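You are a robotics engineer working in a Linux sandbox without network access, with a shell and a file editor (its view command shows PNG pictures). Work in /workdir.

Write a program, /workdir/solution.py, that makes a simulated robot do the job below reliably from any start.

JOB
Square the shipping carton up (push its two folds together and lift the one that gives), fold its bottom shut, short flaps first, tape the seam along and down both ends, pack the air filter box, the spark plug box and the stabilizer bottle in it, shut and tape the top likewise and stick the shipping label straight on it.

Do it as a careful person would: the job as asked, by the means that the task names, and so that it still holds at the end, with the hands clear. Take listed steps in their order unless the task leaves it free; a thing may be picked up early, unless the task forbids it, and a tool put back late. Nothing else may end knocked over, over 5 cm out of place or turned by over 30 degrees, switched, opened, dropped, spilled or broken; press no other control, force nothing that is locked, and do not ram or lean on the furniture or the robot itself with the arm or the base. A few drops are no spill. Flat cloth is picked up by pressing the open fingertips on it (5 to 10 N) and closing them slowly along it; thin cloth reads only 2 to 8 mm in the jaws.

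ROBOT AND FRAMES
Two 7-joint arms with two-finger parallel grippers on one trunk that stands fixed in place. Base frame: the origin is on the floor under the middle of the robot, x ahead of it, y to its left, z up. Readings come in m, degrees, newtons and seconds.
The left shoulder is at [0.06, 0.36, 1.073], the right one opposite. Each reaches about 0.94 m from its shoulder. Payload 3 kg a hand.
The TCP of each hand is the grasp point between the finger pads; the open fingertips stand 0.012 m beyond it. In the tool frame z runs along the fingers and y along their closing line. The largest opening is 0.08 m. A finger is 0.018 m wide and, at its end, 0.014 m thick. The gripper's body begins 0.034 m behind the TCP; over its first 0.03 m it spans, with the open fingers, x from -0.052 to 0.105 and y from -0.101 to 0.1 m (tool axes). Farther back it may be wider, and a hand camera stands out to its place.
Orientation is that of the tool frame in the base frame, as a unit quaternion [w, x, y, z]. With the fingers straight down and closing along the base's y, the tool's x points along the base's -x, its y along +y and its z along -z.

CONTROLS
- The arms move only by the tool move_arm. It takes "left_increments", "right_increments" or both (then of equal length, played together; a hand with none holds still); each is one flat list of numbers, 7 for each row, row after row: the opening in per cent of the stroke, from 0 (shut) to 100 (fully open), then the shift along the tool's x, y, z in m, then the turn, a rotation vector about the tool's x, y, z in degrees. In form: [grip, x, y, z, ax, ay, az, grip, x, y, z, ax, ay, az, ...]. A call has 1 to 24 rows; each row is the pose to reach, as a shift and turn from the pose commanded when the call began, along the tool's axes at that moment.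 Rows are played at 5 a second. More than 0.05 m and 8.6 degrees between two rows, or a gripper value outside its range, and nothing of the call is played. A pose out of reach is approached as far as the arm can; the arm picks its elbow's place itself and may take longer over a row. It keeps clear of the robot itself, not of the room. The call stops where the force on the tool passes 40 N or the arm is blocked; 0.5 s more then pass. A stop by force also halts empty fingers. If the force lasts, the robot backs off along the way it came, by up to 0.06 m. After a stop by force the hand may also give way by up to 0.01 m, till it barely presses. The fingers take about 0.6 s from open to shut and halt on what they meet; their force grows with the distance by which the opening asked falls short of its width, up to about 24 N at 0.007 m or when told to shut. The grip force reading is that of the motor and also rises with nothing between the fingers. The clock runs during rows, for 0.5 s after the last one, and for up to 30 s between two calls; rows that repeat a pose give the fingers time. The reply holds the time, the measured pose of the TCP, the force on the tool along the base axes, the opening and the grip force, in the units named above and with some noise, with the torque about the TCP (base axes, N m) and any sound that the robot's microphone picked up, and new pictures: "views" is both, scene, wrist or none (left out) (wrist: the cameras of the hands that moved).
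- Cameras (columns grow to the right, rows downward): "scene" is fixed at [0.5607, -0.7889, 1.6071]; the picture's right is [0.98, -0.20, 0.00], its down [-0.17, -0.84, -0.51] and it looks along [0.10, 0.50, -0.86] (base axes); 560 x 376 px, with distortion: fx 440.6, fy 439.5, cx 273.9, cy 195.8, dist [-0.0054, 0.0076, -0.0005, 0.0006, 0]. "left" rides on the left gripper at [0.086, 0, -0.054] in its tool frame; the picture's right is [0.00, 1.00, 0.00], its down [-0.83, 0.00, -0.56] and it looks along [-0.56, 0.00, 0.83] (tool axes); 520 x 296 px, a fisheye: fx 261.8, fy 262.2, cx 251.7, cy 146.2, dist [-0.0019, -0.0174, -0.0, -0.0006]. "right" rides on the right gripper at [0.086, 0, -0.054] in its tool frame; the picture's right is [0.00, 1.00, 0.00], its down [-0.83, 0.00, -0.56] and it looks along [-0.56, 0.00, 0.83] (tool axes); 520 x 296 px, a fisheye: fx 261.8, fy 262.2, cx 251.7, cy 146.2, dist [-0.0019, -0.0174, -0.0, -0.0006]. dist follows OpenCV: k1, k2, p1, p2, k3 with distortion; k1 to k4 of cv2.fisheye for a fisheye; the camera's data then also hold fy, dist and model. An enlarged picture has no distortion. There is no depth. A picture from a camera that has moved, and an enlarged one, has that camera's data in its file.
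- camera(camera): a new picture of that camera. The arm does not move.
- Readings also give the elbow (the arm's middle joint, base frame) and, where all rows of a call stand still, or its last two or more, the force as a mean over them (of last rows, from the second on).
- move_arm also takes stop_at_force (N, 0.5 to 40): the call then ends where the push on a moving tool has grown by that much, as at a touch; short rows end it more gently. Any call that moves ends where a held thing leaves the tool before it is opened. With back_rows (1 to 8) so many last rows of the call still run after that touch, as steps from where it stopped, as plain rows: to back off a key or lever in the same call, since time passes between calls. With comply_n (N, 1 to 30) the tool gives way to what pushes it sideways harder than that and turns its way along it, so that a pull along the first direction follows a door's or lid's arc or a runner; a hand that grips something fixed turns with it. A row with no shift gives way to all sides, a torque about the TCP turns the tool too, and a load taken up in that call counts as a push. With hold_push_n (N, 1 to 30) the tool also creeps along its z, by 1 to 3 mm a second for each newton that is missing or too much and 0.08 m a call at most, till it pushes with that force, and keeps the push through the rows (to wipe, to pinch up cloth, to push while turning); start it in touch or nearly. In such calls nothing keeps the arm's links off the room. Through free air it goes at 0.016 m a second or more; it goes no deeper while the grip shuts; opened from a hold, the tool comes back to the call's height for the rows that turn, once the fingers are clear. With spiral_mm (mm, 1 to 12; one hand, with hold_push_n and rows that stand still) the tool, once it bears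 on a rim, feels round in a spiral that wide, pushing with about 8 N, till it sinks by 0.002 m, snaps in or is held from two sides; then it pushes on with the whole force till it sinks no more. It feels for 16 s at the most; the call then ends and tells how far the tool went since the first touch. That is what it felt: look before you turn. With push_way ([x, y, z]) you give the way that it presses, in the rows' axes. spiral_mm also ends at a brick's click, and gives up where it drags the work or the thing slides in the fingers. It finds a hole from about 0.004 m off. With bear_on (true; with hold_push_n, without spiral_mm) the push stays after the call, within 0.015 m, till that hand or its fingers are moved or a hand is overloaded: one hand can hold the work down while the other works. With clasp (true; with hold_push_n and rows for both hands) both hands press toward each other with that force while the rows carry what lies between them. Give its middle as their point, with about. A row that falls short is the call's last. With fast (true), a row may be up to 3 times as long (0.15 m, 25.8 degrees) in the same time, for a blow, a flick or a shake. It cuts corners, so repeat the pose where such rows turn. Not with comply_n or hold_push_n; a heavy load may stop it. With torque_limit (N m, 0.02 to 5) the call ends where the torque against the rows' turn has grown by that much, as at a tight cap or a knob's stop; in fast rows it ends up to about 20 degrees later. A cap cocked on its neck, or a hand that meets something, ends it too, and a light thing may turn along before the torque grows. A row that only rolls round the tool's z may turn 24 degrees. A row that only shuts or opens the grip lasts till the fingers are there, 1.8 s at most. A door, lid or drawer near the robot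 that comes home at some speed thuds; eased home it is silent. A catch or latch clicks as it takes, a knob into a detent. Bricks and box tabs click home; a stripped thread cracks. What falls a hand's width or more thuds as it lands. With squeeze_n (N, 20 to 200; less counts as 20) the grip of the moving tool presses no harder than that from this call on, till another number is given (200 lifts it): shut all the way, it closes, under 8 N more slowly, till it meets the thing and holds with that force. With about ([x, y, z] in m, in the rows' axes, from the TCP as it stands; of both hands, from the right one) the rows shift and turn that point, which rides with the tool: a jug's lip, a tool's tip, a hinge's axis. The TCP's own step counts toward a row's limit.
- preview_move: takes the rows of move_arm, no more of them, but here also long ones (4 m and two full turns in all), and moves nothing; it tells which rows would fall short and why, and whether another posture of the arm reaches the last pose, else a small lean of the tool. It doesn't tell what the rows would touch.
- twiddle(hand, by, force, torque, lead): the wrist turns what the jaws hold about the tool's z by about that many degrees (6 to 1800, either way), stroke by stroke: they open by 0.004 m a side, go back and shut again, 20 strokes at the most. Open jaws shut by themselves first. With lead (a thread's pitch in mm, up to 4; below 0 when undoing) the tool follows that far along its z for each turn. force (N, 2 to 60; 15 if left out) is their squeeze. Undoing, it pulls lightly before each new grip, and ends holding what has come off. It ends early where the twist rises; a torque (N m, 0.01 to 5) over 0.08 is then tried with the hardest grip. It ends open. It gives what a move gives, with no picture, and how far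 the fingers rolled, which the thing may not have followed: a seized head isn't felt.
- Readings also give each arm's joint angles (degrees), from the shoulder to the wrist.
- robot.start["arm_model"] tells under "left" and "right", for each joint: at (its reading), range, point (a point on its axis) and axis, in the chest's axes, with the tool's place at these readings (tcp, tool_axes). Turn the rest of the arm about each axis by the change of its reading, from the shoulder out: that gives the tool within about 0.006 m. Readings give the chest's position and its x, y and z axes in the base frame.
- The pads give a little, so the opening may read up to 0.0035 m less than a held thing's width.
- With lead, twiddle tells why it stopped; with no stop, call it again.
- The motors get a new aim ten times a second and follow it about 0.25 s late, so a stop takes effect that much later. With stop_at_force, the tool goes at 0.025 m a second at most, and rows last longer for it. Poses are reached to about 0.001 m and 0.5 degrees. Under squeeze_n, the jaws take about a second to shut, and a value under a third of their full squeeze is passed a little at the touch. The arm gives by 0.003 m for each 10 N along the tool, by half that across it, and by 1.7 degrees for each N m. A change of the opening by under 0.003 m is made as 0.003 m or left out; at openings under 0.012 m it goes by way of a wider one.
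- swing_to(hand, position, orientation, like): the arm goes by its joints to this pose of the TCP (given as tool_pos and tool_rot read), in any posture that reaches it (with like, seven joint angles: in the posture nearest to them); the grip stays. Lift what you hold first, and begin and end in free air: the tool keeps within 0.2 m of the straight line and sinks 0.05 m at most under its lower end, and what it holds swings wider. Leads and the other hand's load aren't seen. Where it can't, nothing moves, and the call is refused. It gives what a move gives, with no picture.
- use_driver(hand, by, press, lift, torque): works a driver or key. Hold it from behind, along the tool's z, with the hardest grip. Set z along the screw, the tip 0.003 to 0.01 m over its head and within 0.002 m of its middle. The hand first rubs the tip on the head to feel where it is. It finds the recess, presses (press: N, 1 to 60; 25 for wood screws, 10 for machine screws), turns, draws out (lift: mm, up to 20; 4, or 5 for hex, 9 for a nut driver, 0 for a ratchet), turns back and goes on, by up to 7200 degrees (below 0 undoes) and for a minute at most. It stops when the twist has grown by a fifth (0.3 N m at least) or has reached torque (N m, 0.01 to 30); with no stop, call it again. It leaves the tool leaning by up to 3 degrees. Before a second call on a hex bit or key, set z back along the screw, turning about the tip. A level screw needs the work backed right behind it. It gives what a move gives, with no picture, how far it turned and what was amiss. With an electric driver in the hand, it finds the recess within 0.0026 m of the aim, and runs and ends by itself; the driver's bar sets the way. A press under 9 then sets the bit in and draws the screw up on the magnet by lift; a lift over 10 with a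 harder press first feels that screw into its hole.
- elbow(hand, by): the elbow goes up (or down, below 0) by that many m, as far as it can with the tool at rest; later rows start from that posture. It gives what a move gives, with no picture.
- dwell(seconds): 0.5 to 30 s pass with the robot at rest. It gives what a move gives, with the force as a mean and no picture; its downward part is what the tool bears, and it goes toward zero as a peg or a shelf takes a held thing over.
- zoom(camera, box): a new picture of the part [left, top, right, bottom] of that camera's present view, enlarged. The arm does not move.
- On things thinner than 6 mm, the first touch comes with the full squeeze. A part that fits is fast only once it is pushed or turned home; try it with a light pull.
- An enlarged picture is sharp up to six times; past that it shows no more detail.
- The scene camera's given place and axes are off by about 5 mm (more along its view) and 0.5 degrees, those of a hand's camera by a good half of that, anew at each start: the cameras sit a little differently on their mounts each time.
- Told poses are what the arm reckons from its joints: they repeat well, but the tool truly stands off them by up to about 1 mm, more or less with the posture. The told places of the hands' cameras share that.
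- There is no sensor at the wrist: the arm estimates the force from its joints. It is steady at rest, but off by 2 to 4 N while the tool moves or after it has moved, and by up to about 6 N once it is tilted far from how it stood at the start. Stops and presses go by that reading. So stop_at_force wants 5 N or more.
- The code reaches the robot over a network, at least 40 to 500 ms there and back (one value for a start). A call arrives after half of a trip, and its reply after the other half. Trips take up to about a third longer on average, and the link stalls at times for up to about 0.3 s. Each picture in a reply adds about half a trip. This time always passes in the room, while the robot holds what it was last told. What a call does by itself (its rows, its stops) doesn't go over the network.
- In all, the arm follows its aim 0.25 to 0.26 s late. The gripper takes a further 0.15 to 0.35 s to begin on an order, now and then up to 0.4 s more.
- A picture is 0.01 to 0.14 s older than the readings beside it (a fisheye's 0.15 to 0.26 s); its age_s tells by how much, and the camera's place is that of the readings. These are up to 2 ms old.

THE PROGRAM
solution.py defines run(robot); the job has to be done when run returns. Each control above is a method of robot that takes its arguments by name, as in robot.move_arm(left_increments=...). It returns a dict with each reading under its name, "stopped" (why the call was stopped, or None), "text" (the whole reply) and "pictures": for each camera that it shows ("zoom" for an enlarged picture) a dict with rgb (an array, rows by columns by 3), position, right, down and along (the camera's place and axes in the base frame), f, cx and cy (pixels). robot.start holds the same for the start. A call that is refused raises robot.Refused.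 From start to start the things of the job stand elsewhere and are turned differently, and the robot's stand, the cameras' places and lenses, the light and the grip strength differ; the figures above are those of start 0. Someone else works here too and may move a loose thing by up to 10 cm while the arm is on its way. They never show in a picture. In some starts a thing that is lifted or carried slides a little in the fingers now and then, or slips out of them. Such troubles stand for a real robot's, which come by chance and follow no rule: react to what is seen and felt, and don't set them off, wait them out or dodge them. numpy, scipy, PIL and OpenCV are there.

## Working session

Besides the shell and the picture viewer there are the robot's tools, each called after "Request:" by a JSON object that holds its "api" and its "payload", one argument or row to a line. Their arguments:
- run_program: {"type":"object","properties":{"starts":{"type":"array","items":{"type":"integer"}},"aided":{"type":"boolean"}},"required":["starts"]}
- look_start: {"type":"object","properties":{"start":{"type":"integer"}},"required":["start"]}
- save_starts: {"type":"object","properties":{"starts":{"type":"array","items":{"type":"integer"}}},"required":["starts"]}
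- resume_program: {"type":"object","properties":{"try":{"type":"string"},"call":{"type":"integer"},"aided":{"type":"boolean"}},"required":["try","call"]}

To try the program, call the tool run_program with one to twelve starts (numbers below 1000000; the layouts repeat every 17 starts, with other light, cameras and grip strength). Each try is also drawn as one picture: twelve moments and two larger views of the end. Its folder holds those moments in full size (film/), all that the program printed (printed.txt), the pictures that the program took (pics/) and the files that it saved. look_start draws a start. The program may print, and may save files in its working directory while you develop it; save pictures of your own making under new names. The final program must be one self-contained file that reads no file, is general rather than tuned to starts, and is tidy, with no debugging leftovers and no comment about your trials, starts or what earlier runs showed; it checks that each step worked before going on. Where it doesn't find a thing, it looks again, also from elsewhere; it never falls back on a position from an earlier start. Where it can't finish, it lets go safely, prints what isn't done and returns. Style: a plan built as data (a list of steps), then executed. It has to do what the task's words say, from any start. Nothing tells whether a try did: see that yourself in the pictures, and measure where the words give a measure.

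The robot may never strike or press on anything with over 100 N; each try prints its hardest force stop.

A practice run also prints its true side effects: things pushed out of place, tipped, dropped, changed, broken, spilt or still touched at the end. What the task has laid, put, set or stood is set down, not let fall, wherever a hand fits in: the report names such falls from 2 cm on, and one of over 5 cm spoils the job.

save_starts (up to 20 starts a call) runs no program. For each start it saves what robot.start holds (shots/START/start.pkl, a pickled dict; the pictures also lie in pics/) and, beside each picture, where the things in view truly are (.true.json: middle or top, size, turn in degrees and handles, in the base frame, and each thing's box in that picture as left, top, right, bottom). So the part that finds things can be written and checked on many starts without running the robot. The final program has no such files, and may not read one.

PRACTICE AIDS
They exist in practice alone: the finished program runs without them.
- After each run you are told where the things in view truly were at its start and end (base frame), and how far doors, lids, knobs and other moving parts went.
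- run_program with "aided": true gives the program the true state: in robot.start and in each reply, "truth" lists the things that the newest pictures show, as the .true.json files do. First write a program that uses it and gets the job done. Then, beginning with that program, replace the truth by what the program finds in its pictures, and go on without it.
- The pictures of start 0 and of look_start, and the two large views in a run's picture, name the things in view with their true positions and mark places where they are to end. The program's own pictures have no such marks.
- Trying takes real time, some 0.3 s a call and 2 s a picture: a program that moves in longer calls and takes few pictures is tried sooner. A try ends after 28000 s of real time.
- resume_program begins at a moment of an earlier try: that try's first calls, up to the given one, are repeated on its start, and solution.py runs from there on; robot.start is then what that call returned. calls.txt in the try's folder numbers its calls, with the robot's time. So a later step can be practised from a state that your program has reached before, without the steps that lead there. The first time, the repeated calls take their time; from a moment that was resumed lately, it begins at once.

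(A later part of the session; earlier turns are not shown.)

```bash
cd /workdir && cat src/k_job.py
```

```text
# ---------------------------------------------------------------- taking hold of things

# The hand's pose in the frame of the thing, with the opening to come with; the width between the jaws;
# and whether the thing can be packed with this grasp.
Grasp = namedtuple("Grasp", "pose width packs", defaults=[False])
# How to move a good: the hand, its grasp, the good at its new place, and the points that all this takes up.
Relay = namedtuple("Relay", "hand grasp place room")
GENTLE, FIRM = 20, 200


def grasps(thing):
    """The ways to take a good from above, the best first."""
    body, top = thing.body(), thing.skin()[:, 2].max()
    flat = [k for k in range(3) if abs(body.R[2, k]) < 0.5]
    if body.round and flat == [0, 1]:
        lines = [(heading(turn), 0.025, top, 0) for turn in range(0, 180, 20)]
    else:
        lines = [(body.R[:, k], 2 * body.half[j], top - 0.012 if body.round else top + 0.002, body.half[k] - 0.018)
                 for k, j in (flat, flat[::-1]) if body.half[j] < 0.035 and not (body.round and j == 2)]
    ways = itertools.product((0, 14, -14), (0, 0.9, -0.9), (PACKING_LEAN, 0, -16, 32, 45), (0.024, 0.012), lines, (1, -1))
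    return [Grasp(relative(thing.pose, Pose(at_height(body.c, z - abs(roll) * 0.0001) + share * slack * line,
                                            rot(line, roll) @ aim(-blend(Z, -sign * line, lean), sign * line),
                                            grip_for(width + spare))),
                  width, lean == PACKING_LEAN and not share and not roll and top < TABLE + 0.085)
            for roll, share, lean, spare, (line, width, z, slack), sign in ways if slack > 0 or not (share or roll)]


def seen_gun_grasp(view, hand_pose):
    """How the hand holds the gun, which may have slid or turned in the jaws, by where a picture shows its roller."""
    def underside(grasp):
        gun = compose(hand_pose, inverse(grasp))
        return block(gun.p + gun.R @ (ROLLER + 0.003 * X), gun.R, 0.0043, 0.002, TAPE / 2)

    candidates = [Pose(GUN_GRASP.p - slide * X, rot(Y, turn) @ GUN_GRASP.R, 0)
                  for slide in np.arange(-0.015, 0.0155, 0.0015) for turn in np.arange(-8, 8.1, 0.5)]
    contrast, best = max((view.stands_out(underside(grasp), orange)[0], i) for i, grasp in enumerate(candidates))
    require(contrast > 0.35, "the tape gun has turned in the jaws")
    return candidates[best]


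def elbow_room(thing, grasp):
    """The points that the hand takes up as it comes down to a grasp."""
    points = placed(hand_shape(grasp.pose.grip), compose(thing.pose, grasp.pose))
    return np.vstack([points, points + 0.04 * Z])


# ---------------------------------------------------------------- the job

class Packer:
    """Carries out the steps of the plan."""

    def __init__(self, robot):
        self.rig = Rig(robot)
        self.bench = Bench(self.rig)
        self.places, self.held, self.guesses = {}, {}, ()
        self.flat, self.open_carton, self.label, self.fixed = None, None, None, np.inf
        self.gun_home, self.gun_place, self.unbroken, self.passes = None, None, None, 0
        first_packing = next(i for i, step in enumerate(PLAN) if step.action is Packer.pack)
        self.sweeps = {step: None for step in PLAN[:first_packing + 1] if step.strokes}

    def work(self, plan):
        for i, step in enumerate(plan):
            if not self.accomplish(step):
                with contextlib.suppress(Trouble):
                    self.recover()
                print("Not done:", "; ".join(step.goal for step in plan[i:]))
                return
        print("Done.")

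    def accomplish(self, step):
        """Whether a step could be done, at the first attempt or a later one."""
        for attempt in range(ATTEMPTS):
            try:
                if attempt:
                    self.recover()
                step.action(self, step)
            except Exception as trouble:
                print(f"Trouble with '{step.goal}': {trouble}")
            else:
                if step.action is not Packer.pack:
                    self.sweeps.pop(step, None)
                self.guesses = ()
                return True
        return False

    def survey(self, _):
        self.bench.survey()
        arm, self.flat = self.rig.arms["right"], self.bench.carton
        gun = self.gun_home = self.bench.things[GUN]
        while arm.stretch(*compose(gun.pose, Pose(GUN_GRASP.p, GUN_GRASP.R[:, 2]))[:2]) > STRETCH - 0.01:
            gun = gun.moved(*0.01 * unit((arm.shoulder - gun.c)[:2]), 0)
        self.gun_place = gun

    def choose_places(self):
        """Choose where the carton is to stand for each step, unless the feeder is where it was; the gun has to be in its place."""
        self.bring_gun(self.gun_place)
        fixed = self.bench.things[FEEDER].skin()
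        if np.abs(fixed - self.fixed).max() < 0.02:
            return
        steps = [step for step in PLAN if step.strokes]
        carton, self.fixed, self.open_carton = self.flat, fixed, None
        for i, step in enumerate(steps):
            if step.strokes is carrying:
                last = next((j for j in range(i + 1, len(steps)) if steps[j].strokes is carrying), len(steps))
                self.places[step] = Station(self.bench, carton, steps[i:last + 1]).best_place()
            to = self.outcome(step, carton)
            if step in self.sweeps:
                self.sweeps[step] = sweep(step.strokes(carton, to), carton, to)
            if step.action is Packer.pack:
                self.open_carton = to
            carton = to

    def arrange(self, _):
        """Put the goods by, out of the carton's way and within reach, until they are packed."""
        self.choose_places()
        for name in GOODS:
            if not self.later_grasp(self.bench.things[name], HANDS, GOODS, 0.003):
                self.move_good(name)
        for name in self.near(np.vstack(list(self.sweeps.values())), 0.018):
            self.move_good(name)

    def outcome(self, step, carton):
        """How the carton should be after a step."""
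        return carton.posed(self.places[step].c, self.places[step].M) if step in self.places else step.after(carton)

    # ---- loose things

    def has_room(self, hand, thing, grasp, boxes, spare=0.0):
        pose, points = compose(thing.pose, grasp.pose), elbow_room(thing, grasp)
        return (self.rig.arms[hand].stretch(pose.p, pose.R[:, 2]) < STRETCH - 0.005 - spare
                and points[:, 2].min() > TABLE + 0.004 and clearance(points, boxes) > 0.005 + spare)

    def reaches(self, hand, thing, grasp, boxes, spare=0.0):
        pose = compose(thing.pose, grasp.pose)
        return self.rig.best_ease(hand, [shifted(pose, 0.07 * Z), pose], boxes) > 9 + 500 * spare

    def later_grasp(self, thing, hands, absent=(), spare=0.0):
        """A grasp for when the carton stands open: the right hand's to pack a good, or the left's to hand it over."""
        boxes = self.bench.solids(thing.name, *absent) + self.open_carton.bulk()
        return next((grasp for hand in hands[::-1] for grasp in grasps(thing) if (grasp.packs or hand == "left")
                     and all(test(hand, thing, grasp, boxes, spare) for test in (self.has_room, self.reaches))), None)

    def relay(self, name, hands, keep_clear, *absent):
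        """How to move a good to a free place from which one of the hands can take it later, if there is any."""
        thing, front, shoulder = self.bench.things[name], self.bench.front, self.rig.arms["right"].shoulder
        others = self.bench.solids(name, *absent)
        boxes = others + self.bench.carton.bulk()
        ways = [(hand, grasp) for grasp in grasps(thing) for hand in HANDS if self.has_room(hand, thing, grasp, boxes)]
        ways.sort(key=lambda way: not self.has_room(way[0], thing, way[1], boxes, 0.007))
        reached = functools.cache(lambda i: self.reaches(ways[i][0], thing, ways[i][1], boxes))
        places = [thing.moved(x - thing.c[0], y - thing.c[1], turn)
                  for x in np.arange(front + 0.03, 0.89, 0.025) for y in np.arange(-0.5, 0.23, 0.025)
                  for turn in ((0, 45, -45, 90, -90) if name != BOTTLE else (0, 90, -90))]
        places.sort(key=lambda place: np.linalg.norm(place.c - thing.c) + angle_between(place.M, thing.M) / 900
                    + 4 * max(np.linalg.norm((place.c - shoulder)[:2]) - 0.76, 0))
        for place in places if any(map(reached, range(len(ways)))) else ():
            points = place.rim()
            if (points[:, 0].min() > front + 0.01 and clearance(points, others) > 0.03
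                    and clearance(keep_clear, place.solids()) > 0.025
                    and (later := self.later_grasp(place, hands, absent, 0.008))):
                for i, (hand, grasp) in enumerate(ways):
                    if self.has_room(hand, place, grasp, boxes) and reached(i) and self.reaches(hand, place, grasp, boxes):
                        return Relay(hand, grasp, place, np.vstack([points, elbow_room(thing, grasp),
                                                                    elbow_room(place, grasp), elbow_room(place, later)]))
        return None

    def move_good(self, name, hands=HANDS, wanted=(), staying=()):
        """Move a good out of the way and off the wanted points; where others hem it in, move those first."""
        keep_clear, staying = np.vstack([*self.sweeps.values(), *wanted]), (name, *staying)
        loose = [good for good in GOODS if good not in staying]
        choices = [(hands, ()), (hands, loose)] if wanted or len(hands) == 1 else [(HANDS[1:], ()), (hands, ()), (hands, loose)]
        for remedy in self.bench.seek, self.drag, self.drag, None:
            if relay := next(filter(None, (self.relay(name, hands, keep_clear, *absent) for hands, absent in choices)), None):
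                break
            require(remedy, f"the {name} cannot be moved")
            remedy(name)
        for good in self.near(relay.room, 0.005, *staying):
            self.move_good(good, HANDS, (*wanted, relay.room), staying)
        self.take(relay.hand, name, relay.grasp)
        self.put(relay.hand, shifted(compose(relay.place.pose, relay.grasp.pose), 0.0005 * Z))
        self.bench.review([self.bench.view(relay.hand)])

    def free_way(self, name, paths, hands=HANDS[::-1]):
        """The first of some paths that a hand can follow clear of all but one thing, with that hand; or None."""
        boxes = self.bench.obstacles(name)
        for path in paths:
            able = [hand for hand in hands if all(self.rig.arms[hand].stretch(pose.p, pose.R[:, 2]) < STRETCH for pose in path)]
            if able and clearance([placed(hand_shape(pose.grip), pose) for pose in densify(path, 0.02)], boxes) > 0.007:
                for hand in able:
                    if self.rig.best_ease(hand, path, boxes) > 6:
                        return hand, path
        return None

    def can_slide(self, thing, to):
        """Whether a thing can slide to a place on the table without coming nearer to others than it has to."""
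        boxes, points = self.bench.obstacles(thing.name), (thing.rim() - thing.c) @ thing.M
        return to.c[0] > self.bench.front + 0.03 and (
            clearance([placed(points, pose) for pose in densify([thing.pose, to.pose], 0.02)], boxes)
            > min(clearance(thing.rim(), boxes), 0.008) - 0.003)

    def shove(self, way, thing, to):
        """Move a thing to about a place by a path of the fingertips, and look where it ends."""
        require(way, f"there is no room to get at the {thing.name}")
        hand, path = way
        self.bench.go(hand, path[0], path)
        self.bench.doubted.add(thing.name)
        self.rig.move(**{hand: path[1]}, step=0.005, hold=2)
        self.rig.move(**{hand: path[2:]}, step=0.008)
        self.bench.things[thing.name] = to
        self.bench.review()

    def drag(self, name, toward=SHARED):
        """Draw a thing that cannot be grasped where it lies to a freer place."""
        thing, boxes = self.bench.things[name], self.bench.obstacles(name)
        places = [thing.moved(*length * heading(turn)[:2], 0) for length in (0.05, 0.1, 0.15) for turn in range(0, 360, 30)]
        places.sort(key=lambda to: 0.3 * np.linalg.norm((to.c - toward)[:2]) - min(clearance(to.rim(), boxes), 0.09))
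        axis = thing.body().R[:, 2]
        cameras = (axis, -axis) if thing.body().round and abs(axis[2]) < 0.5 else [heading(turn) for turn in range(0, 360, 30)]
        way = self.free_way(name, (drawing(thing, to.c - thing.c, lean, camera) for to in places if self.can_slide(thing, to)
                                   for lean in (0, 14, -14) for camera in cameras))
        self.shove(way, thing, way and thing.moved(*(way[1][2].p - way[1][1].p)[:2], 0))

    def near(self, points, margin, *without):
        """The goods that lie near some points."""
        things = self.bench.things
        return (name for name in GOODS
                if name in things and name not in without and clearance(points, things[name].solids()) < margin)

    def make_room(self, points, margin):
        for name in self.near(points, margin):
            self.move_good(name, HANDS, [points])

    def take(self, hand, name, grasp, lift=0.06, squeeze=GENTLE, then=()):
        rig, bench = self.rig, self.bench
        planned = compose(bench.things[name].pose, grasp.pose)
        bench.go(hand, shifted(planned, 0.07 * Z), [planned, *then])
        bench.doubted.add(name)
        require(bench.confirm(name, [bench.view(hand)]), f"the {name} is not where it was")
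        pose = compose(bench.things[name].pose, grasp.pose)
        rig.move(**{hand: [shifted(pose, 0.06 * Z), shifted(pose, 0.025 * Z)]}, hold=0)
        require(not rig.move(**{hand: pose}, step=0.005, stop_at_force=9), f"the hand met something at the {name}")
        rig.set_grip(hand, 0, squeeze_n=squeeze)
        require(abs(rig.gap(hand) + 0.0015 - grasp.width) < 0.005, f"the {name} is not between the jaws")
        bench.doubted.remove(name)
        thing = bench.things.pop(name)
        self.held[hand] = thing, grasp
        rig.load[hand] = (thing.skin() - pose.p) @ pose.R
        rig.move(**{hand: shifted(rig.told[hand], lift * Z)}, step=0.012)

    def put(self, hand, pose, above=0.03, rise=0.07, among_others=False):
        """Set down what a hand holds, with the hand at a pose and opening to that pose's grip."""
        rig, shut = self.rig, gripping(pose, 0)
        if above:
            self.bench.go(hand, shifted(shut, above * Z), [shut])
            rig.move(**{hand: shifted(shut, (0.04 if among_others else 0.018) * Z)}, hold=0)
        rig.move(**{hand: shut}, step=0.005, stop_at_force=6)
        require(not among_others or rig.told[hand].p[2] < pose.p[2] + 0.02, "something is in the way")
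        rig.set_grip(hand, pose.grip)
        self.drop_from_mind(hand)
        rig.move(**{hand: shifted(rig.told[hand], rise * Z)}, hold=2)

    def drop_from_mind(self, hand):
        """Note that a hand no longer holds its thing, which is thought to be where it was let go."""
< truncated lines 266-330 >
... the carton, or work on it where it stands."""
        bench = self.bench
        if not step.done(bench.carton, self.outcome(step, bench.carton)):
            self.get_ready(step)
            carton, to = bench.carton, self.outcome(step, bench.carton)
            strokes = step.strokes(carton, to)
            self.make_room(sweep(strokes, carton, to), 0.006)
            self.guesses = to, carton
            self.perform(strokes)
            bench.look(to, carton)
            require(step.done(bench.carton, to), f"could not {step.goal}")

    # ---- taping

    def feel(self, pose, way, force, by_ear=False):
        """Move the right hand on from a pose in small steps till it pushes so hard, or the tape is heard to take.

        Gives how far it went and how hard it pushes.
        """
        rig, gone = self.rig, 0.0
        rig.move(right=pose, step=0.006, hold=3)
        idle = rig.force("right")
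        while (push := (idle - rig.force("right")) @ way) < force and not (by_ear and "rip" in rig.heard):
            require(gone < 0.033, "the tape gun does not meet the carton")
            gone += 0.003 if push < 1.5 else 0.0015
            rig.move(right=shifted(pose, gone * way), hold=3)
        return gone, push

    def run_tape(self, carton):
        """With the gun in the right hand: up the far wall, along the seam, down the near wall, and cut.

        True if the tape was heard to run on both walls and not to break before the cut.
        """
        rig, grasp = self.rig, GUN_GRASP

        def gun(along, height, tilt):
            return compose(rolling(carton, along, height, tilt), grasp)

        self.perform(straddling(carton))
        carton = self.bench.carton = carton.folded(LONG, 90)
        rig.travel("right", gun(-0.14, 0.03, -10), self.bench.obstacles(), path_of("right", taping(carton, carton)))
        grasp = seen_gun_grasp(self.bench.view("left"), rig.pose("right"))
        rig.move(right=[gun(-0.14, 0.03, -10), gun(-0.14, -0.042, -10)], turn=4)
        rig.listen()
        wall = -0.127 + self.feel(gun(-0.131, -0.042, -10), -carton.a, 7, by_ear=True)[0]
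        rig.move(right=[gun(wall, -0.042, -10), gun(wall, -0.022, -10)], step=0.004)
        sounds = [rig.listen()]
        rig.move(right=[gun(wall, 0.004, -10), gun(wall + 0.004, 0.015, -10)], step=0.004, hold=0)
        gone, push = self.feel(gun(-0.098, 0.016, -10), -Z, 8)
        grasp = shifted(grasp, (gone - 0.00036 * push - 0.006) * X)
        rig.move(right=compose(pressing(carton, 0, -10, 11), grasp), step=0.005)
        over, straddle = holding_down(carton, -0.02), rig.told["left"]
        rig.move(left=[shifted(straddle, 0.03 * Z), gripping(shifted(straddle, 0.04 * Z + 0.07 * carton.n), 100),
                       shifted(over, 0.04 * Z + 0.06 * carton.n), over])
        rig.move(left=holding_down(carton, 0.014), step=0.005)
        rig.move(right=[compose(pressing(carton, *at), grasp) for at in ((0.06, -10, 11), (0.1, -15, 10), (0.107, -15, 8))]
                 + [gun(0.118, 0.01, -25), gun(0.129, 0.006, -45), gun(0.131, -0.014, -60)], step=0.006, turn=3)
        wall = 0.133 - self.feel(gun(0.133, -0.028, -60), carton.a, 5.5)[0]
        sounds.append(rig.listen())
        rig.move(right=gun(wall, -0.046, -60), step=0.004)
        sounds.append(rig.listen())
        for tilt in (-48, -42, -38, -34):
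            rig.move(right=gun(wall, -0.046, tilt), step=0.004, turn=3, hold=2)
            if "snap" in rig.listen():
                break
        rig.move(right=[gun(0.15, -0.032, -45), gun(0.15, 0.05, -45)])
        rig.move(left=[over, shifted(over, 0.06 * Z + 0.06 * carton.n)])
        return all("rip" in sound and "snap" not in sound for sound in sounds)

    def take_gun(self, pose, *how):
        self.take("right", GUN, Grasp(relative(self.bench.things[GUN].pose, pose), HANDLE), *how)

    def slide_gun(self, gun, to):
        """Whether the gun could be slid to a place, or a part of the way, by the end of its handle."""
        shift, turn = (to.c - gun.c)[:2], bearing((to.M @ gun.M.T)[:, 0])
        for stage in (gun.moved(*on * shift, turning * turn) for on, turning in ((1, 1), (1, 0.5), (1, 0), (0, 0.5))):
            if not is_at(stage, gun, 2) and self.can_slide(gun, stage) and (way := self.free_way(GUN, (
                    [by_the_tail(pose, lean, side) for pose in densify([gun.pose, stage.pose])]
                    for side, lean in TAIL_GRASPS), ["right"])):
                self.take_gun(way[1][0], 0, FIRM, way[1])
                self.rig.move(right=[gripping(pose, 0) for pose in way[1]], step=0.01, turn=4)
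                self.put("right", way[1][-1], 0)
                return True
        return False

    def topple_gun(self, gun):
        """Whether the gun could be pushed over, if there is room so that its right side comes up."""
        for way in unit(at_height(gun.M[:, 2], 0)) * [[-1], [1]]:
            to = gun.moved(*0.09 * way[:2], 0)
            if self.can_slide(gun, to) and (push := self.free_way(GUN, (
                    toppling(gun, way, lean, heading(turn)) for lean in (15, -15, 35) for turn in range(0, 360, 45)))):
                self.shove(push, gun, to)
                return True
        return False

    def flip_gun(self, gun):
        """Whether the gun could be lifted by the end of its handle, so that it hangs, and laid down on its other side."""
        bench, rig = self.bench, self.rig
        places = [Thing(GUN, [x, y, self.gun_place.c[2]], level(yaw))
                  for yaw in (0, 45, -45, 90, -90, 135, -135) for x in (0.68, 0.75) for y in (-0.62, -0.7, -0.54)]
        for side, lean in TAIL_GRASPS:
            pose = by_the_tail(gun.pose, lean, side)
            to = self.free_way(GUN, [[shifted(pose, 0.31 * Z), pose]], ["right"]) and next(
                (to for to in places if clearance(to.rim(), bench.obstacles(GUN)) > 0.04
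                 and self.free_way(GUN, [laying_gun(to.pose, -side)], ["right"])), None)
            if to:
                self.take_gun(pose, 0.31, GENTLE)
                rig.load["right"], path = HANGING_GUN, laying_gun(to.pose, -side)
                bench.go("right", path[0], path)
                self.held["right"] = to, Grasp(relative(to.pose, path[-1]), HANDLE)
                rig.move(right=path, step=0.012, turn=3)
                self.put("right", gripping(path[-1], 70), 0)
                bench.review()
                return True
        return False

    def bring_gun(self, to):
        """See to it that the gun lies at a place, wherever and however it may have fallen."""
        for _ in range(8):
            gun = self.bench.things[GUN]
            if is_at(gun, to, 2):
                return
            up = gun.M[2, 2]
            if not (self.slide_gun(gun, to) if up > 0.5 else self.flip_gun(gun) if up < -0.5 else self.topple_gun(gun)):
                self.drag(GUN, self.gun_place.c)
        raise Trouble("the tape gun is not in its place")

    def put_gun_back(self, _):
        self.bring_gun(self.gun_home)

    def tape(self, step):
        bench = self.bench
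        if self.unbroken is None:
            self.get_ready(step)
            self.take_gun(compose(bench.things[GUN].pose, gripping(GUN_GRASP, 70)), 0.06, FIRM)
            self.guesses = bench.carton.folded(range(4), 90), bench.carton
            self.unbroken = self.run_tape(bench.carton)
            self.put("right", shifted(compose(self.gun_place.pose, gripping(GUN_GRASP, 70)), 0.001 * Z), 0.04)
        views = bench.look(bench.carton.folded(range(4), 90))
        taped, unbroken, self.unbroken, self.passes = is_taped(views, bench.carton), self.unbroken, None, self.passes + 1
        if not taped:
            bench.carton = bench.carton.folded(LONG, 45)
        require(taped and (unbroken or self.passes > 2), "the tape does not run from wall to wall")
        bench.carton, self.passes = step.after(bench.carton), 0

    # ---- the label

    def peel_label(self, step):
        """Pinch the label's free end with the left hand and draw it off the feeder."""
        rig, bench = self.rig, self.bench
        bench.unwatched.discard(FEEDER)
        bench.seek(FEEDER)
        self.get_ready(step)
        near, pinch, shut, *away = peeling(bench.things[FEEDER])
        self.make_room(np.vstack([rig.outline("left", pose) for pose in (near, pinch)]), 0.006)
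        bench.go("left", near, [pinch, *away, *laying(bench.carton)])
        require(not rig.move(left=pinch, step=0.005, stop_at_force=9), "the hand met something at the feeder")
        rig.move(left=shut, step=0.0015, hold=5, squeeze_n=FIRM)
        bench.unwatched.add(FEEDER)
        rig.move(left=away, step=0.007)

    def lay_label(self, step):
        rig, bench = self.rig, self.bench
        if FEEDER in bench.unwatched and rig.load["left"] is NOTHING and self.laid_label():
            return
        if rig.load["left"] is NOTHING:
            self.peel_label(step)
            rig.load["left"] = HANGING_LABEL
        carton = bench.carton
        path = laying(carton)
        bench.go("left", path[0], path)
        rig.move(left=path, step=0.005, turn=3, hold=4)
        rig.load["left"] = NOTHING
        loose = gripping(shifted(path[-1], 0.003 * blend(Z, carton.a, 46)), 10)
        rig.move(left=loose, hold=5)
        rig.move(left=shifted(loose, -0.04 * blend(carton.a, -Z, 20)), step=0.005)
        require(self.laid_label(), "the label is not on the carton")

    def laid_label(self):
        """The label on the carton's top, if it is seen there."""
        views = self.bench.look(self.bench.carton)
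        carton = self.bench.carton
        places = [label_place(carton) + along * carton.a - across * carton.n for along in (0, -0.05, 0.05) for across in (0, 0.05)]
        likeness, self.label = find(LABEL, views, places, carton.c[2] + OUTER[2])
        return likeness > LIKELY

    def press_label(self, _):
        """Press the label down bit by bit with both fingertips, and see that it lies straight."""
        rig, label = self.rig, self.label
        R = level(wrap(bearing(label.M[:, 0]), 180)) @ DOWN
        press = [Pose(label.c + along * R[:, 0] + (FINGERTIP[2] + up) * Z, R, 40)
                 for along in 0.017 * np.array([0, 1, 2, 3, -1, -2, -3]) for up in (0.007, -0.004, -0.004, -0.004, 0.007)]
        self.bench.go("right", shifted(press[0], 0.01 * Z), press)
        rig.move(right=press, step=0.006)
        require(self.laid_label() and abs(wrap(bearing(self.label.M[:, 0]) - self.bench.carton.yaw, 180)) < 8,
                "the label does not lie straight")

    def withdraw(self, _):
        for hand in HANDS:
            self.bench.park(hand)

    def back_off(self, hand):
        """Whether an empty hand could let go and draw back."""
        rig, pose = self.rig, self.rig.told[hand]
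        with contextlib.suppress(Trouble):
            if hand not in self.held and pose.p[2] < TABLE + 0.29:
                pose = gripping(pose, max(pose.grip, grip_for(rig.gap(hand) + 0.02)))
                rig.move(**{hand: pose}, hold=4)
                rig.move(**{hand: [backed(pose, 0.04), shifted(backed(pose, 0.04), 0.04 * Z)]}, step=0.01)
            return True
        return False

    def recover(self):
        """Get the hands clear after trouble, and look at the table again."""
        rig, bench = self.rig, self.bench
        if rig.load["left"] is HANGING_LABEL and rig.gap("left") > 0.0001:
            rig.settle("left")
            return
        for hand in HANDS:
            rig.settle(hand)
            if hand in self.held and (rig.load[hand] is NOTHING or rig.gap(hand) < self.held[hand][1].width - 0.008):
                self.drop_from_mind(hand)
            if hand not in self.held:
                rig.load[hand] = NOTHING
        for hand in [hand for hand in HANDS if not self.back_off(hand)]:
            self.back_off(hand)
        for hand, (thing, grasp) in list(self.held.items()):
            rig.move(**{hand: shifted(rig.told[hand], 0.08 * Z)}, step=0.01)
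            self.put(hand, shifted(compose(thing.pose, grasp.pose), 0.001 * Z))
        for hand in HANDS:
            rig.unwind(hand)
        if bench.carton:
            bench.review()
            bench.look(bench.carton, *self.guesses)


# ---------------------------------------------------------------- the plan

# For the steps with the carton: their strokes, the carton after them, the test that they are done,
# and the strokes of an earlier step whose work has to hold.
Step = namedtuple("Step", "goal action strokes after done needs subject", defaults=[None] * 5)
LYING, ACROSS, ALONG, TOPPLED = frame(-Y, Z), level(-90), level(0), frame(-Z, -Y)


def is_at(carton, to, slack=1):
    return np.linalg.norm(carton.c - to.c) < 0.012 * slack and angle_between(carton.M, to.M) < 4 * slack


def carry(goal, stance, needs=None):
    return Step(goal, Packer.handle, carrying, lambda carton: carton.posed(carton.c, stance), is_at, needs)


def fold(goal, strokes, which, angle, least, most, needs=None):
    return Step(goal, Packer.handle, strokes, lambda carton: carton.folded(which, angle),
                lambda carton, _: all(least <= carton.flaps[k] <= most for k in which), needs)


def closing(end):
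    return [fold(f"fold the short {end} flaps in", creasing_short, SHORT, 88, 83, 110),
            carry(f"turn the carton to fold the long {end} flaps", ALONG),
            fold(f"fold the long {end} flaps over them", creasing_long, LONG, 45, 30, 100),
            Step(f"tape the {end} seam", Packer.tape, taping,
                 lambda carton: carton.folded(range(4), 90).reversed() if end == "bottom" else carton.folded(range(4), 90))]


PLAN = [
    Step("look the table over", Packer.survey),
    Step("clear a place to work", Packer.arrange),
    carry("lay the flat carton straight", LYING),
    Step("square the carton up", Packer.handle, squaring, squared,
         lambda carton, _: abs(carton.skew - 90) < 5 or carton.u[2] > 0.9),
    carry("stand it bottom up", ACROSS, squaring),
    *closing("bottom"),
    carry("tip it on one end", TOPPLED),
    carry("stand it on its bottom", ACROSS),
    fold("spread the short top flaps", spreading_short, SHORT, -43, -90, -25),
    carry("turn the carton for packing", ALONG),
    fold("spread the long top flaps", spreading_long, LONG, -47, -90, -36),
    *(Step(f"pack the {name}", Packer.pack, packing, lambda carton: carton, subject=name) for name in GOODS),
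    fold("raise the long top flaps", raising_long, LONG, -15, -28, 8),
    carry("turn the carton to fold the short top flaps", ACROSS),
    *closing("top"),
    Step("lay the label on the top", Packer.lay_label, labelling, lambda carton: carton),
    Step("press the label down", Packer.press_label),
    Step("put the tape gun back", Packer.put_gun_back),
    Step("take the hands away", Packer.withdraw)]
ATTEMPTS = 5


def run(robot):
    Packer(robot).work(PLAN)
```

```bash
cd /workdir && sed -n 262,335p src/k_job.py; cat src/j_bench.py
```

```text
        rig.move(**{hand: shifted(rig.told[hand], rise * Z)}, hold=2)

    def drop_from_mind(self, hand):
        """Note that a hand no longer holds its thing, which is thought to be where it was let go."""
        thing, grasp = self.held.pop(hand)
        self.rig.load[hand] = NOTHING
        there = compose(self.rig.told[hand], inverse(grasp.pose))
        turn = bearing((there.R @ thing.M.T)[:, 0])
        self.bench.things[thing.name] = thing.moved(*(there.p - thing.c)[:2], turn)
        self.bench.doubted.add(thing.name)

    def pack(self, step):
        bench, name = self.bench, step.subject
        if name not in bench.packed:
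            self.get_ready(step)
            self.open_carton = bench.carton
            if not self.later_grasp(bench.things[name], ["right"]):
                self.move_good(name, ["right"])
            grasp = self.later_grasp(bench.things[name], ["right"], (), 0.007) or self.later_grasp(bench.things[name], ["right"])
            require(grasp, f"the {name} cannot be taken up")
            taken_at = compose(bench.things[name].pose, grasp.pose).p[2]
            self.take("right", name, grasp)
            pose = lowering(bench.carton, self.slot(name), taken_at)
            self.put("right", gripping(pose, grip_for(grasp.width + 0.014)), 0.18, 0.18, among_others=True)
            bench.review([bench.view("right")])
        require(name in bench.packed, f"the {name} is not in the carton")

    def slot(self, name):
        """Where to let a good go; the bottle needs the floor and goes where it is farthest from the boxes."""
        carton, slot = self.bench.carton, SLOTS[name]
        boxes = [solid for good in self.bench.packed.values() for solid in good.solids()]
        alongs = np.arange(-0.019, 0.0195, 0.002) if name == BOTTLE else [slot.along]
        return slot._replace(along=max(alongs, key=lambda along: clearance(
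            at_height(carton.c + along * carton.a, FLOOR + 0.01), boxes) - 0.1 * abs(along - slot.along)))

    # ---- the carton

    def play(self, strokes):
        rig, lift = self.rig, dict.fromkeys(HANDS, 0.0)
        for stroke in strokes:
            paths = {hand: [shifted(pose, lift[hand] * Z) for pose in path] for hand, path in zip(HANDS, stroke) if path}
            options = dict(squeeze_n=FIRM, **({"stop_at_force": stroke.limit} if stroke.limit else {}))
            require(not rig.move(**paths, step=stroke.step, turn=stroke.turn, hold=stroke.hold, **options), "the flaps jam")
            for hand in paths if stroke.gauge else ():
                lift[hand] = np.clip(placed(fingers(60), rig.pose(hand))[:, 2].min() - TABLE, -0.002, 0.002)

    def perform(self, strokes):
        """Take the hands to where some strokes begin, and play them."""
        paths = {hand: path_of(hand, strokes) for hand in HANDS if path_of(hand, strokes)}
        if len(paths) == 2:
            self.bench.go_both(paths)
        else:
            (hand, path), = paths.items()
            self.bench.go(hand, path[0], path)
        self.play(strokes[1:])

    def get_ready(self, step):
        """See to it that what a step builds on still holds, and that the carton stands where the step is done."""
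        self.choose_places()
        earlier = PLAN[:PLAN.index(step)][::-1]
        if step.needs:
            self.handle(next(other for other in earlier if other.strokes is step.needs))
        if step.strokes is not carrying and (self.bench.carton.skew < 12 or step.strokes is not squaring):
            placing = next(other for other in earlier if other.strokes is carrying)
            if not placing.done(self.bench.carton, self.outcome(placing, self.bench.carton), 2):
                self.handle(placing)

    def handle(self, step):
        """Carry the carton, or work on it where it stands."""
        bench = self.bench
        if not step.done(bench.carton, self.outcome(step, bench.carton)):
            self.get_ready(step)
            carton, to = bench.carton, self.outcome(step, bench.carton)
            strokes = step.strokes(carton, to)


# ---------------------------------------------------------------- keeping track of the table

PARKED = {"left": Pose(np.array([0.42, 0.42, 1.08]), DOWN, 100), "right": Pose(np.array([0.42, -0.62, 1.08]), DOWN, 100)}
# x, y, z and twist of the stops from which each hand's camera surveys the table
SURVEY = {"right": [(0.53, -0.33, 1.08, 0), (0.64, -0.15, 1.02, -70), (0.68, -0.52, 1.02, 70), (0.62, -0.56, 1.0, 0)],
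          "left": [(0.56, -0.22, 1.03, 15), (0.66, -0.06, 1.02, -80), (0.64, 0.06, 1.0, 0)]}
SURE_OF_CARTON = 0.42


def looking(target, towards, distance, dip):
    """The hand whose camera looks at a target from so far, toward a bearing and down by an angle."""
    R = aim(blend(heading(towards), -Z, dip + 34), -heading(towards))
    return Pose(target - distance * blend(heading(towards), -Z, dip) - R @ CAMERA, R, 100)


class Bench:
    """What is known of the table, kept up to date with the hands' cameras."""

    def __init__(self, rig):
        self.rig = rig
        self.mounts = {hand: np.zeros(6) for hand in HANDS}
        self.carton, self.front, self.walls = None, None, []
        self.things, self.packed = {}, {}
        self.doubted, self.unwatched = set(), {LEAFLET}

    def solids(self, *without):
        return [solid._replace(half=np.maximum(solid.half, 0.007))
                for name, thing in self.things.items() if name not in without for solid in thing.solids()]

    def obstacles(self, *without):
        return self.solids(*without) + self.walls + (self.carton.bulk() if self.carton else [])

    def park(self, hand):
        if np.linalg.norm(self.rig.told[hand].p - PARKED[hand].p) > 0.01:
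            self.rig.travel(hand, PARKED[hand], self.obstacles())

    def go(self, hand, pose, then=()):
        """Take one hand to a pose, after parking the other one if that is in its way."""
        points = [self.rig.outline(hand, stage) for stage in densify([pose, *then])]
        beyond = (pose.p[1] - self.rig.told[OTHER[hand]].p[1]) * (1 if hand == "right" else -1)
        if beyond > -0.15 or clearance(np.vstack(points), self.rig.other_hand(hand)) < 0.04:
            self.park(OTHER[hand])
        self.rig.travel(hand, pose, self.obstacles(), then)

    def go_both(self, paths, boxes=()):
        """Take both hands to where their paths begin; the right one first if it is on the left one's side."""
        crossed = self.rig.told["right"].p[1] > paths["left"][0].p[1] - 0.22
        for hand in HANDS[::-1] if crossed else HANDS:
            self.rig.travel(hand, paths[hand][0], self.obstacles() + list(boxes), paths[hand][1:])

    def view(self, hand, pose=None):
        if pose:
            self.go(hand, pose)
        picture = self.rig.call("camera", camera=hand)["pictures"][hand]
        return View(picture, gripping(self.rig.pose(hand), grip_for(self.rig.gap(hand))), self.mounts[hand],
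                    self.rig.other_hand(hand))

    def survey(self):
        """Find the flat carton, the table's edges and the other things, and how the cameras sit on the hands."""
        self.carton, self.things = None, {}
        offset = np.random.default_rng(int(self.rig.reading["clock"])).uniform(-0.03, 0.03, 3) * [1, 1, 0]
        views = []
        for hand, stops in SURVEY.items():
            self.park(OTHER[hand])
            views += [self.view(hand, Pose(np.array(stop[:3]) + offset, level(stop[3]) @ DOWN, 100)) for stop in stops]
        _, flat = find_carton(views, [lying(SHARED + [0.04, -0.07, 0], -90, 2)], (0.16, 0.22), 50)
        flat = lying(flat.c, flat.yaw, 2)

        def model(v):
            self.mounts["left"][:], self.mounts["right"][:] = v[3:9], v[9:]
            return flat.moved(*v[:3]).solids()

        best = fit(views, model, np.zeros(15), [0.02, 0.02, 5] + ([0.003] * 3 + [0.0055] * 3) * 2,
                   reaches=(9, 7, 5, 3, 2, 2), noise=4)
        shares = [agreement([view], model(best)) for view in views]
        require(all(share > 0.35 for share, count in shares if count > 60), "the flat carton is not clearly seen")
        self.carton = flat.moved(*best[:3])
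        self.front = table_front([view.behind(self.carton.solids()) for view in views])
        self.walls = [right_wall(views)]
        likeness, leaflet = find(LEAFLET, views, [np.array([1.05, -0.3, TABLE + 0.04])])
        if likeness > LIKELY:
            self.things[LEAFLET] = leaflet
        for name in (FEEDER, GUN, *GOODS):
            self.seek(name, views)

    def confirm(self, name, views):
        """Whether the pictures show a thing about where it is thought to be; its place is then corrected."""
        views = [view.behind(self.obstacles(name)) for view in views]
        match = snapped(views, self.things[name])
        if match.likeness(views) > LIKELY:
            self.things[name] = match
        return self.things[name] is match

    def locate(self, name, views):
        """Whether the pictures show a thing in the open carton or anywhere on the table."""
        if not views or self.is_inside(name, views):
            return bool(views)
        views = [view.behind(self.obstacles(name)) for view in views]
        match = snapped(views, self.things[name]) if name in self.things else None
        likeness = match.likeness(views) if match else 0
        if likeness < CERTAIN or not match.is_upright():
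            likeness, match = best_of([(likeness + 0.05, match), find(name, views, coloured_places(name, views))])
        found = likeness > LIKELY and match.c[0] < FARTHEST
        if found:
            self.things[name] = match
        return found

    def is_inside(self, name, views):
        """Whether the pictures show a good in the open carton; it then counts as packed."""
        carton = self.carton
        if name not in GOODS or carton.far_flaps.min() < 90 or carton.u[2] < 0.9 or carton.flaps.max() > 0:
            return False
        views = [view.behind(carton.solids()) for view in views]
        places = [place for place in coloured_places(name, views, FLOOR)
                  if distance_to(Box(carton.c, carton.M, HALF), place) < 0 and any(view.sees(place[None]) for view in views)]
        match = find(name, views, places, FLOOR)[1]
        if match:
            self.packed[name] = match
            self.things.pop(name, None)
        return bool(match)

    def showing(self, name, views):
        """Those of the pictures that should show nearly all of a thing from near."""
        thing = self.things[name]
        points = rim(thing.solids()[0])
        near = [view.behind(self.obstacles(name)) for view in views if np.linalg.norm(view.p - thing.c) < 0.65]
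        return [view for view in near if view.sees(points).mean() > 0.85]

    def views_of(self, target, boxes):
        """Two pictures of a place on the table, from near and from where the least is in the way."""
        hand = HANDS[int(target[1] < -0.1)]
        arm, spots, options = self.rig.arms[hand], skin(drum(at_height(target, TABLE + 0.025), UPRIGHT, 0.04, 0.01)), []
        for ahead, aside in itertools.product((0.03, 0.11), (-25, 25, -55, 55, -85, 85, 0)):
            towards = bearing(target - arm.shoulder) + aside
            pose = looking(at_height(target, TABLE) + ahead * heading(towards), towards, 0.42, 54)
            pose = next((pose for pose in (shifted(pose, up * Z) for up in np.arange(0, 0.2, 0.03))
                         if clearance(self.rig.outline(hand, pose), self.obstacles()) > 0.03), None)
            if pose and arm.stretch(pose.p, pose.R[:, 2]) < STRETCH - 0.01:
                options.append((hidden(spots, pose.p + pose.R @ CAMERA, boxes).sum(), aside, pose))
        views = {}
        for _, aside, pose in sorted(options, key=lambda option: option[0]):
            if len(views) < 2 and aside not in views:
                with contextlib.suppress(Trouble):
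                    views[aside] = self.view(hand, pose)
        return list(views.values())

    def seek(self, name, views=()):
        """Find a thing in the given pictures, if they show it plainly; or look where it was, and then all over the table."""
        if views and self.locate(name, views):
            if name in self.packed or (self.things[name].is_upright() and self.showing(name, views)):
                return
        last = self.things[name].c if name in self.things else SHARED
        grid = [np.array([x, y, TABLE]) for x in (0.62, 0.84) for y in (-0.72, -0.44, -0.16, 0.12)]
        for target in sorted([last] + grid, key=lambda target: np.linalg.norm(target - last)):
            for _ in range(3):
                if not self.locate(name, self.views_of(target, self.obstacles(name))):
                    break
                if name in self.packed or np.linalg.norm((self.things[name].c - target)[:2]) < 0.07:
                    return
                target = self.things[name].c
        raise Trouble(f"the {name} is not to be seen")

    def look(self, *guesses):
        """Find the carton, which should be in one of the guessed states, from both sides; then check the rest."""
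        self.carton, before = guesses[0], self.carton
        if any(abs(guess.n[2]) > 0.9 for guess in guesses):
            guesses += tuple(lying(before.c, -90, skew) for skew in (2, 25, 40, 55, 70))
        for aside, distance in (60, 0.48), (35, 0.55), (80, 0.5):
            self.go_both({hand: [looking(guesses[0].c, towards, distance, 44)]
                          for hand, towards in zip(HANDS, (-aside, aside))}, before.bulk())
            for hand in HANDS:
                self.rig.straighten(hand)
            views = [self.view(hand) for hand in HANDS]
            behind = [view.behind(self.solids()) for view in views]
            share, carton = fitted_carton(behind, guesses[0])
            if share < SURE_OF_CARTON + 0.1:
                share, carton = best_of([(share, carton), find_carton(behind, guesses, 0.13, 45)])
            if share > SURE_OF_CARTON:
                self.carton = carton
                self.review(views)
                return views
        self.carton = before
        raise Trouble("the carton is not clearly seen")

    def review(self, views=()):
        """Look for the things that are in doubt, and for those that the pictures should show and don't."""
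        for name, thing in self.things.items():
            clear = self.showing(name, views)
            if clear and name not in self.unwatched and max(thing.likeness(clear), snapped(clear, thing).likeness(clear)) < 0.45:
                self.doubted.add(name)
        for name in sorted(self.doubted):
            with contextlib.suppress(Trouble):
                self.seek(name, views)
                self.doubted.remove(name)
```

```bash
cd /workdir && awk '/== /{s=$4} s>=14' runs/094_start45/log.txt | cut -c1-200 | head -70
```

```text
[267 701s] == 14 pack the air filter box  cpu63
[267 701s]    take left spark plug box
[269 719s]    confirm True 1.52 moved[-0.2 -1.2  0. ] spark plug box c[0.6376 0.1496 0.753 ] yaw105
[273 728s]    taken gap 25.2 16.3
[277 735s]    STOP stopped in row 5 (left hand): the force on the tool changed by as much as was asked; the commanded pose now lies on the row's line, as far along as the tool got [array([1., 0., 4.])
[280 740s]    sought  spark plug box c[ 0.693  -0.0299  0.753 ] yaw103
[280 740s]    take left stabilizer bottle
[283 748s]    confirm True 1.02 moved[-1.7  0.5  0. ] stabilizer bottle c[0.729  0.1004 0.7795] yaw-5
[287 757s]    taken gap 25.5 16.5
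[290 762s]    STOP stopped in row 4 (left hand): the force on the tool changed by as much as was asked; the commanded pose now lies on the row's line, as far along as the tool got [array([2., 2., 1.])
[297 776s]    sought  stabilizer bottle c[0.7688 0.0583 0.761 ] yaw0
[297 776s]    take left air filter box
[299 781s]    confirm True 1.08 moved[ 0.1 -0.4  0. ] air filter box c[0.7136 0.2245 0.756 ] yaw83
[303 790s]    taken gap 52.5 15.2
[309 800s]    sought  air filter box c[0.6378 0.1249 0.756 ] yaw83
[309 800s]    take right air filter box
[315 815s]    confirm True 1.03 moved[-0.3  1.2  0. ] air filter box c[0.6375 0.1261 0.756 ] yaw83
[319 824s]    taken gap 52.5 15.6
[323 836s]    STOP stopped in row 3 (right hand): the force on the tool changed by as much as was asked; the commanded pose now lies on the row's line, as far along as the tool got [array([-0.,  0., -
[323 836s]    TROUBLE something is in the way
[323 836s]    recover
[338 873s]    sought  air filter box c[0.6363 0.1266 0.756 ] yaw83
[341 884s]    swing right [ -5.  -8.   0. 126.  13.  57. -72.] -> [ -4.  -8.  -0. 126.  13.  57. -72.]
[351 903s]    TROUBLE the carton is not clearly seen
[351 903s]    look [0.24] 0.34 9 c[ 0.7077 -0.16    0.7922] a[1.   0.01 0.  ] yaw0.8 u[0. 0. 1.] skew91 fl[-46. -46. -48. -48.] 
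[351 903s]    recover
[363 929s]    TROUBLE the carton is not clearly seen
[363 929s]    look [0.24] 0.35 9 c[ 0.7077 -0.16    0.7922] a[1.   0.01 0.  ] yaw0.8 u[0. 0. 1.] skew91 fl[-46. -46. -48. -48.] 
[363 929s]    recover
[375 955s]    TROUBLE the carton is not clearly seen
[375 955s]    look [0.26] 0.34 9 c[ 0.7077 -0.16    0.7922] a[1.   0.01 0.  ] yaw0.8 u[0. 0. 1.] skew91 fl[-46. -46. -48. -48.] 
[375 955s]    recover
[387 982s]    TROUBLE the carton is not clearly seen
[387 982s]    look [0.25] 0.33 9 c[ 0.7077 -0.16    0.7922] a[1.   0.01 0.  ] yaw0.8 u[0. 0. 1.] skew91 fl[-46. -46. -48. -48.] 
[387 982s]    recover
[399 1008s]    TROUBLE the carton is not clearly seen
[399 1008s]    look [0.24] 0.34 9 c[ 0.7077 -0.16    0.7922] a[1.   0.01 0.  ] yaw0.8 u[0. 0. 1.] skew91 fl[-46. -46. -48. -48.] 
```

```bash
cd /workdir && ls runs/094_start45 runs/094_start45/film; awk '$1>=317 && $1<=341' runs/094_start45/trace.txt | cut -c1-230
```

```text
runs/094_start45:
calls.txt
film
film.png
log.txt
pics
printed.txt
rec.pkl
solution.py
state00.pkl
state01.pkl
state02.pkl
state03.pkl
state04.pkl
state05.pkl
state06.pkl
state07.pkl
state08.pkl
state09.pkl
state10.pkl
state11.pkl
state12.pkl
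state13.pkl
state14.pkl
trace.txt

runs/094_start45/film:
00_0s.png
01_57s.png
02_89s.png
03_135s.png
04_172s.png
05_247s.png
06_318s.png
07_439s.png
08_546s.png
09_757s.png
10_890s.png
11_1009s.png
317 818.9 move | l [0.4201 0.4204 1.0799] F[0 1 0] g77.7/0 q[ -9 -33  -1 150   0  64  -9] | r [0.6371 0.1261 0.7738] F[-1  2  0] g79.9/0 q[ 46  56 -10  80  33  36 114]
318 821.8 move | l [0.4201 0.4204 1.0799] F[0 1 0] g77.7/0 q[ -9 -33  -1 150   0  64  -9] | r [0.637  0.1261 0.7737] F[-1  2  0] g52.5/16 q[ 46  56 -10  80  33  36 114]
319 823.8 move | l [0.4201 0.4204 1.0799] F[0 1 0] g77.7/0 q[ -9 -33  -1 150   0  64  -9] | r [0.6371 0.1259 0.8337] F[ 0  1 -4] g52.5/16 q[ 48  50 -12  83  31  40 116]
320 828.2 move | l [0.4201 0.4204 1.0799] F[1 1 1] g77.7/0 q[ -9 -33  -1 150   0  64  -9] | r [ 0.655  -0.0229  0.9653] F[ 0  2 -1] g52.5/16 q[34 36 -8 81  8 73 23]
321 832.2 move | l [0.4201 0.4204 1.0799] F[0 1 1] g77.7/0 q[ -9 -33  -1 150   0  64  -9] | r [ 0.6724 -0.1628  0.9753] F[ 1  0 -1] g52.5/16 q[ 20  40   0  72  -8  94 -72]
322 834.7 move | l [0.42   0.4205 1.0799] F[0 1 1] g77.7/0 q[ -9 -33  -1 150   0  64  -9] | r [ 0.6727 -0.1612  0.837 ] F[1 2 4] g52.5/16 q[ 20  49   0  76 -10  80 -70]
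323 836.0 move | l [0.42   0.4204 1.0799] F[ 0  0 -1] g77.7/0 q[ -9 -33  -1 150   0  64  -9] | r [ 0.6731 -0.1619  0.836 ] F[-1  1  3] g52.5/16 q[ 20  49   0  77 -10  80 -70]
324 838.5 move | l [0.4201 0.4204 1.0799] F[ 0  0 -1] g77.7/0 q[ -9 -33  -1 150   0  64  -9] | r [ 0.6728 -0.1641  0.9148] F[ 0  0 -1] g52.5/16 q[ 19  43   1  75  -9  88 -71]
325 843.2 move | l [0.42   0.4203 1.08  ] F[ 1  1 -1] g77.7/0 q[ -9 -33  -1 150   0  64  -9] | r [0.652  0.0273 0.9874] F[ 0  1 -2] g52.5/16 q[  10   38   29   82  -10   67 -169]
326 847.4 move | l [0.4201 0.4204 1.0799] F[0 1 0] g77.7/0 q[ -9 -33  -1 150   0  64  -9] | r [0.638  0.1265 0.8095] F[0 0 0] g52.5/16 q[   4   64   45   81  -40   40 -207]
327 848.5 move | l [0.4202 0.4203 1.0799] F[0 1 0] g77.7/0 q[ -9 -33  -1 150   0  64  -9] | r [0.6374 0.126  0.805 ] F[-1  1 -2] g52.5/16 q[   5   64   44   82  -41   40 -207]
328 849.4 move | l [0.4201 0.4204 1.0799] F[0 2 0] g77.7/0 q[ -9 -33  -1 150   0  64  -9] | r [0.6373 0.1266 0.7932] F[ 1  1 -3] g52.5/16 q[   6   65   43   81  -41   39 -207]
329 851.1 move | l [0.4201 0.4204 1.0799] F[0 2 0] g77.7/0 q[ -9 -33  -1 150   0  64  -9] | r [0.6377 0.1259 0.7749] F[ 0  0 -2] g52.5/16 q[   6   67   42   80  -42   38 -207]
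330 853.5 move | l [0.4201 0.4204 1.0799] F[0 2 0] g77.7/0 q[ -9 -33  -1 150   0  64  -9] | r [0.6376 0.1259 0.7749] F[ 0  0 -2] g77.7/0 q[   6   67   42   80  -42   38 -207]
331 855.5 move | l [0.4201 0.4204 1.0799] F[0 2 0] g77.7/0 q[ -9 -33  -1 150   0  64  -9] | r [0.6376 0.1261 0.845 ] F[ 0  2 -1] g77.7/0 q[   3   60   46   83  -39   43 -207]
332 860.7 move | l [0.4202 0.4205 1.0798] F[2 0 0] g77.7/0 q[ -9 -33  -1 150   0  64  -9] | r [ 0.5231 -0.2688  1.0108] F[ 1  2 -1] g77.7/0 q[ -40  -14   48  139   23   51 -131]
333 865.4 move | l [0.4202 0.4205 1.0799] F[1 1 0] g77.7/0 q[ -9 -33  -1 150   0  64  -9] | r [ 0.4221 -0.6206  1.0792] F[ 0  1 -1] g77.7/0 q[-82 -24  42 136  18  64 -51]
334 866.6 move | l [0.4201 0.4204 1.0799] F[1 0 0] g77.7/0 q[ -9 -33  -1 150   0  64  -9] | r [ 0.4195 -0.6202  1.0793] F[ 0  0 -2] g77.7/0 q[-82 -25  42 136  18  64 -50]
335 869.6 move | l [0.5491 0.2198 1.0284] F[0 2 0] g77.7/0 q[  8  -5   8 131   2  52 -33] | r [ 0.4194 -0.6199  1.0795] F[-1  0 -2] g77.7/0 q[-82 -25  42 136  18  64 -50]
336 869.6 came | l [0.5491 0.2198 1.0284] F[0 2 0] g77.7/0 q[  8  -5   8 131   2  52 -33] | r [ 0.4194 -0.6199  1.0795] F[-1  0 -2] g77.7/0 q[-82 -25  42 136  18  64 -50]
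337 873.2 move | l [0.5086 0.1192 1.0285] F[2 4 1] g77.7/0 q[ 11  -5  17 131   1  52  31] | r [ 0.4194 -0.6199  1.0795] F[-1 -1 -2] g77.7/0 q[-82 -25  42 136  18  64 -50]
338 873.2 came | l [0.5086 0.1192 1.0285] F[2 4 1] g77.7/0 q[ 11  -5  17 131   1  52  31] | r [ 0.4194 -0.6199  1.0795] F[-1 -1 -2] g77.7/0 q[-82 -25  42 136  18  64 -50]
339 878.3 move | l [0.5827 0.0564 1.0903] F[0 0 1] g77.7/0 q[ 12   4  17 114   7  52 -35] | r [ 0.4194 -0.62    1.0795] F[ 0  0 -2] g77.7/0 q[-82 -25  42 136  18  64 -50]
340 881.7 move | l [0.5826 0.0565 1.0903] F[ 2  1 -1] g77.7/0 q[ 12   4  17 114   7  52 -35] | r [ 0.5822 -0.3767  1.0895] F[ 0  0 -2] g77.7/0 q[-60 -12  52 125  24  60 -79]
341 884.3 swin | l [0.5826 0.0565 1.0903] F[ 2  1 -1] g77.7/0 q[ 12   4  17 114   7  52 -35] | r [ 0.5827 -0.3763  1.0912] F[ 0  1 -2] g77.7/0 q[ -4  -8   0 126  13  57 -72]
```

```bash
cd /workdir && cat dev/rv.py | head -60; python3 dev/rv.py 094_start45 2>&1 | tail -22 | cut -c1-160
```

```text
exec(open('/workdir/dev/per.py').read())
def rviews(run):
    out=[]
    for r in recs(run):
        if r['tag']=='pic':
            p,R,g=r['told'][r['hand']]; o=Pose(*r['told'][OTHER[r['hand']]]); G.told[OTHER[r['hand']]]=o
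            v=View(r['pic'],Pose(p,R,grip_for(r['gap'])),r['mount'],G.other_hand(r['hand'])); v.hand=r['hand']; v.n=r['n']; v.T=tr(r['truth']); v.r=r
            v.K=Carton(**r['carton']) if r['carton'] else None; v.things={k:Thing(k,*x) for k,x in r['things'].items()}; out.append(v)
    return out
def rv(run,*ns):
    V={v.n:v for v in rviews(run)}; return [V[n] for n in ns]
if __name__=='__main__' and len(sys.argv)>1 and sys.argv[0].endswith('rv.py'):
    R=[r for r in recs(sys.argv[1]) if r['tag']=='pic']
    if len(sys.argv)==2: print([(r['n'],r['hand'][0]) for r in R])
    else:
        k=float(sys.argv[2]); ims=[cv2.resize(np.asarray(r['pic']['rgb'],np.uint8),None,fx=k,fy=k,interpolation=cv2.INTER_CUBIC) for r in R if str(r['n']) in sys.argv[3:]]
        sheet(ims,min(len(ims),max(1,int(1600/(520*k)))))
[(3, 'r'), (5, 'r'), (7, 'r'), (9, 'r'), (12, 'l'), (14, 'l'), (16, 'l'), (18, 'r'), (29, 'r'), (39, 'r'), (41, 'r'), (43, 'r'), (45, 'l'), (55, 'l'), (62, 'l')
```

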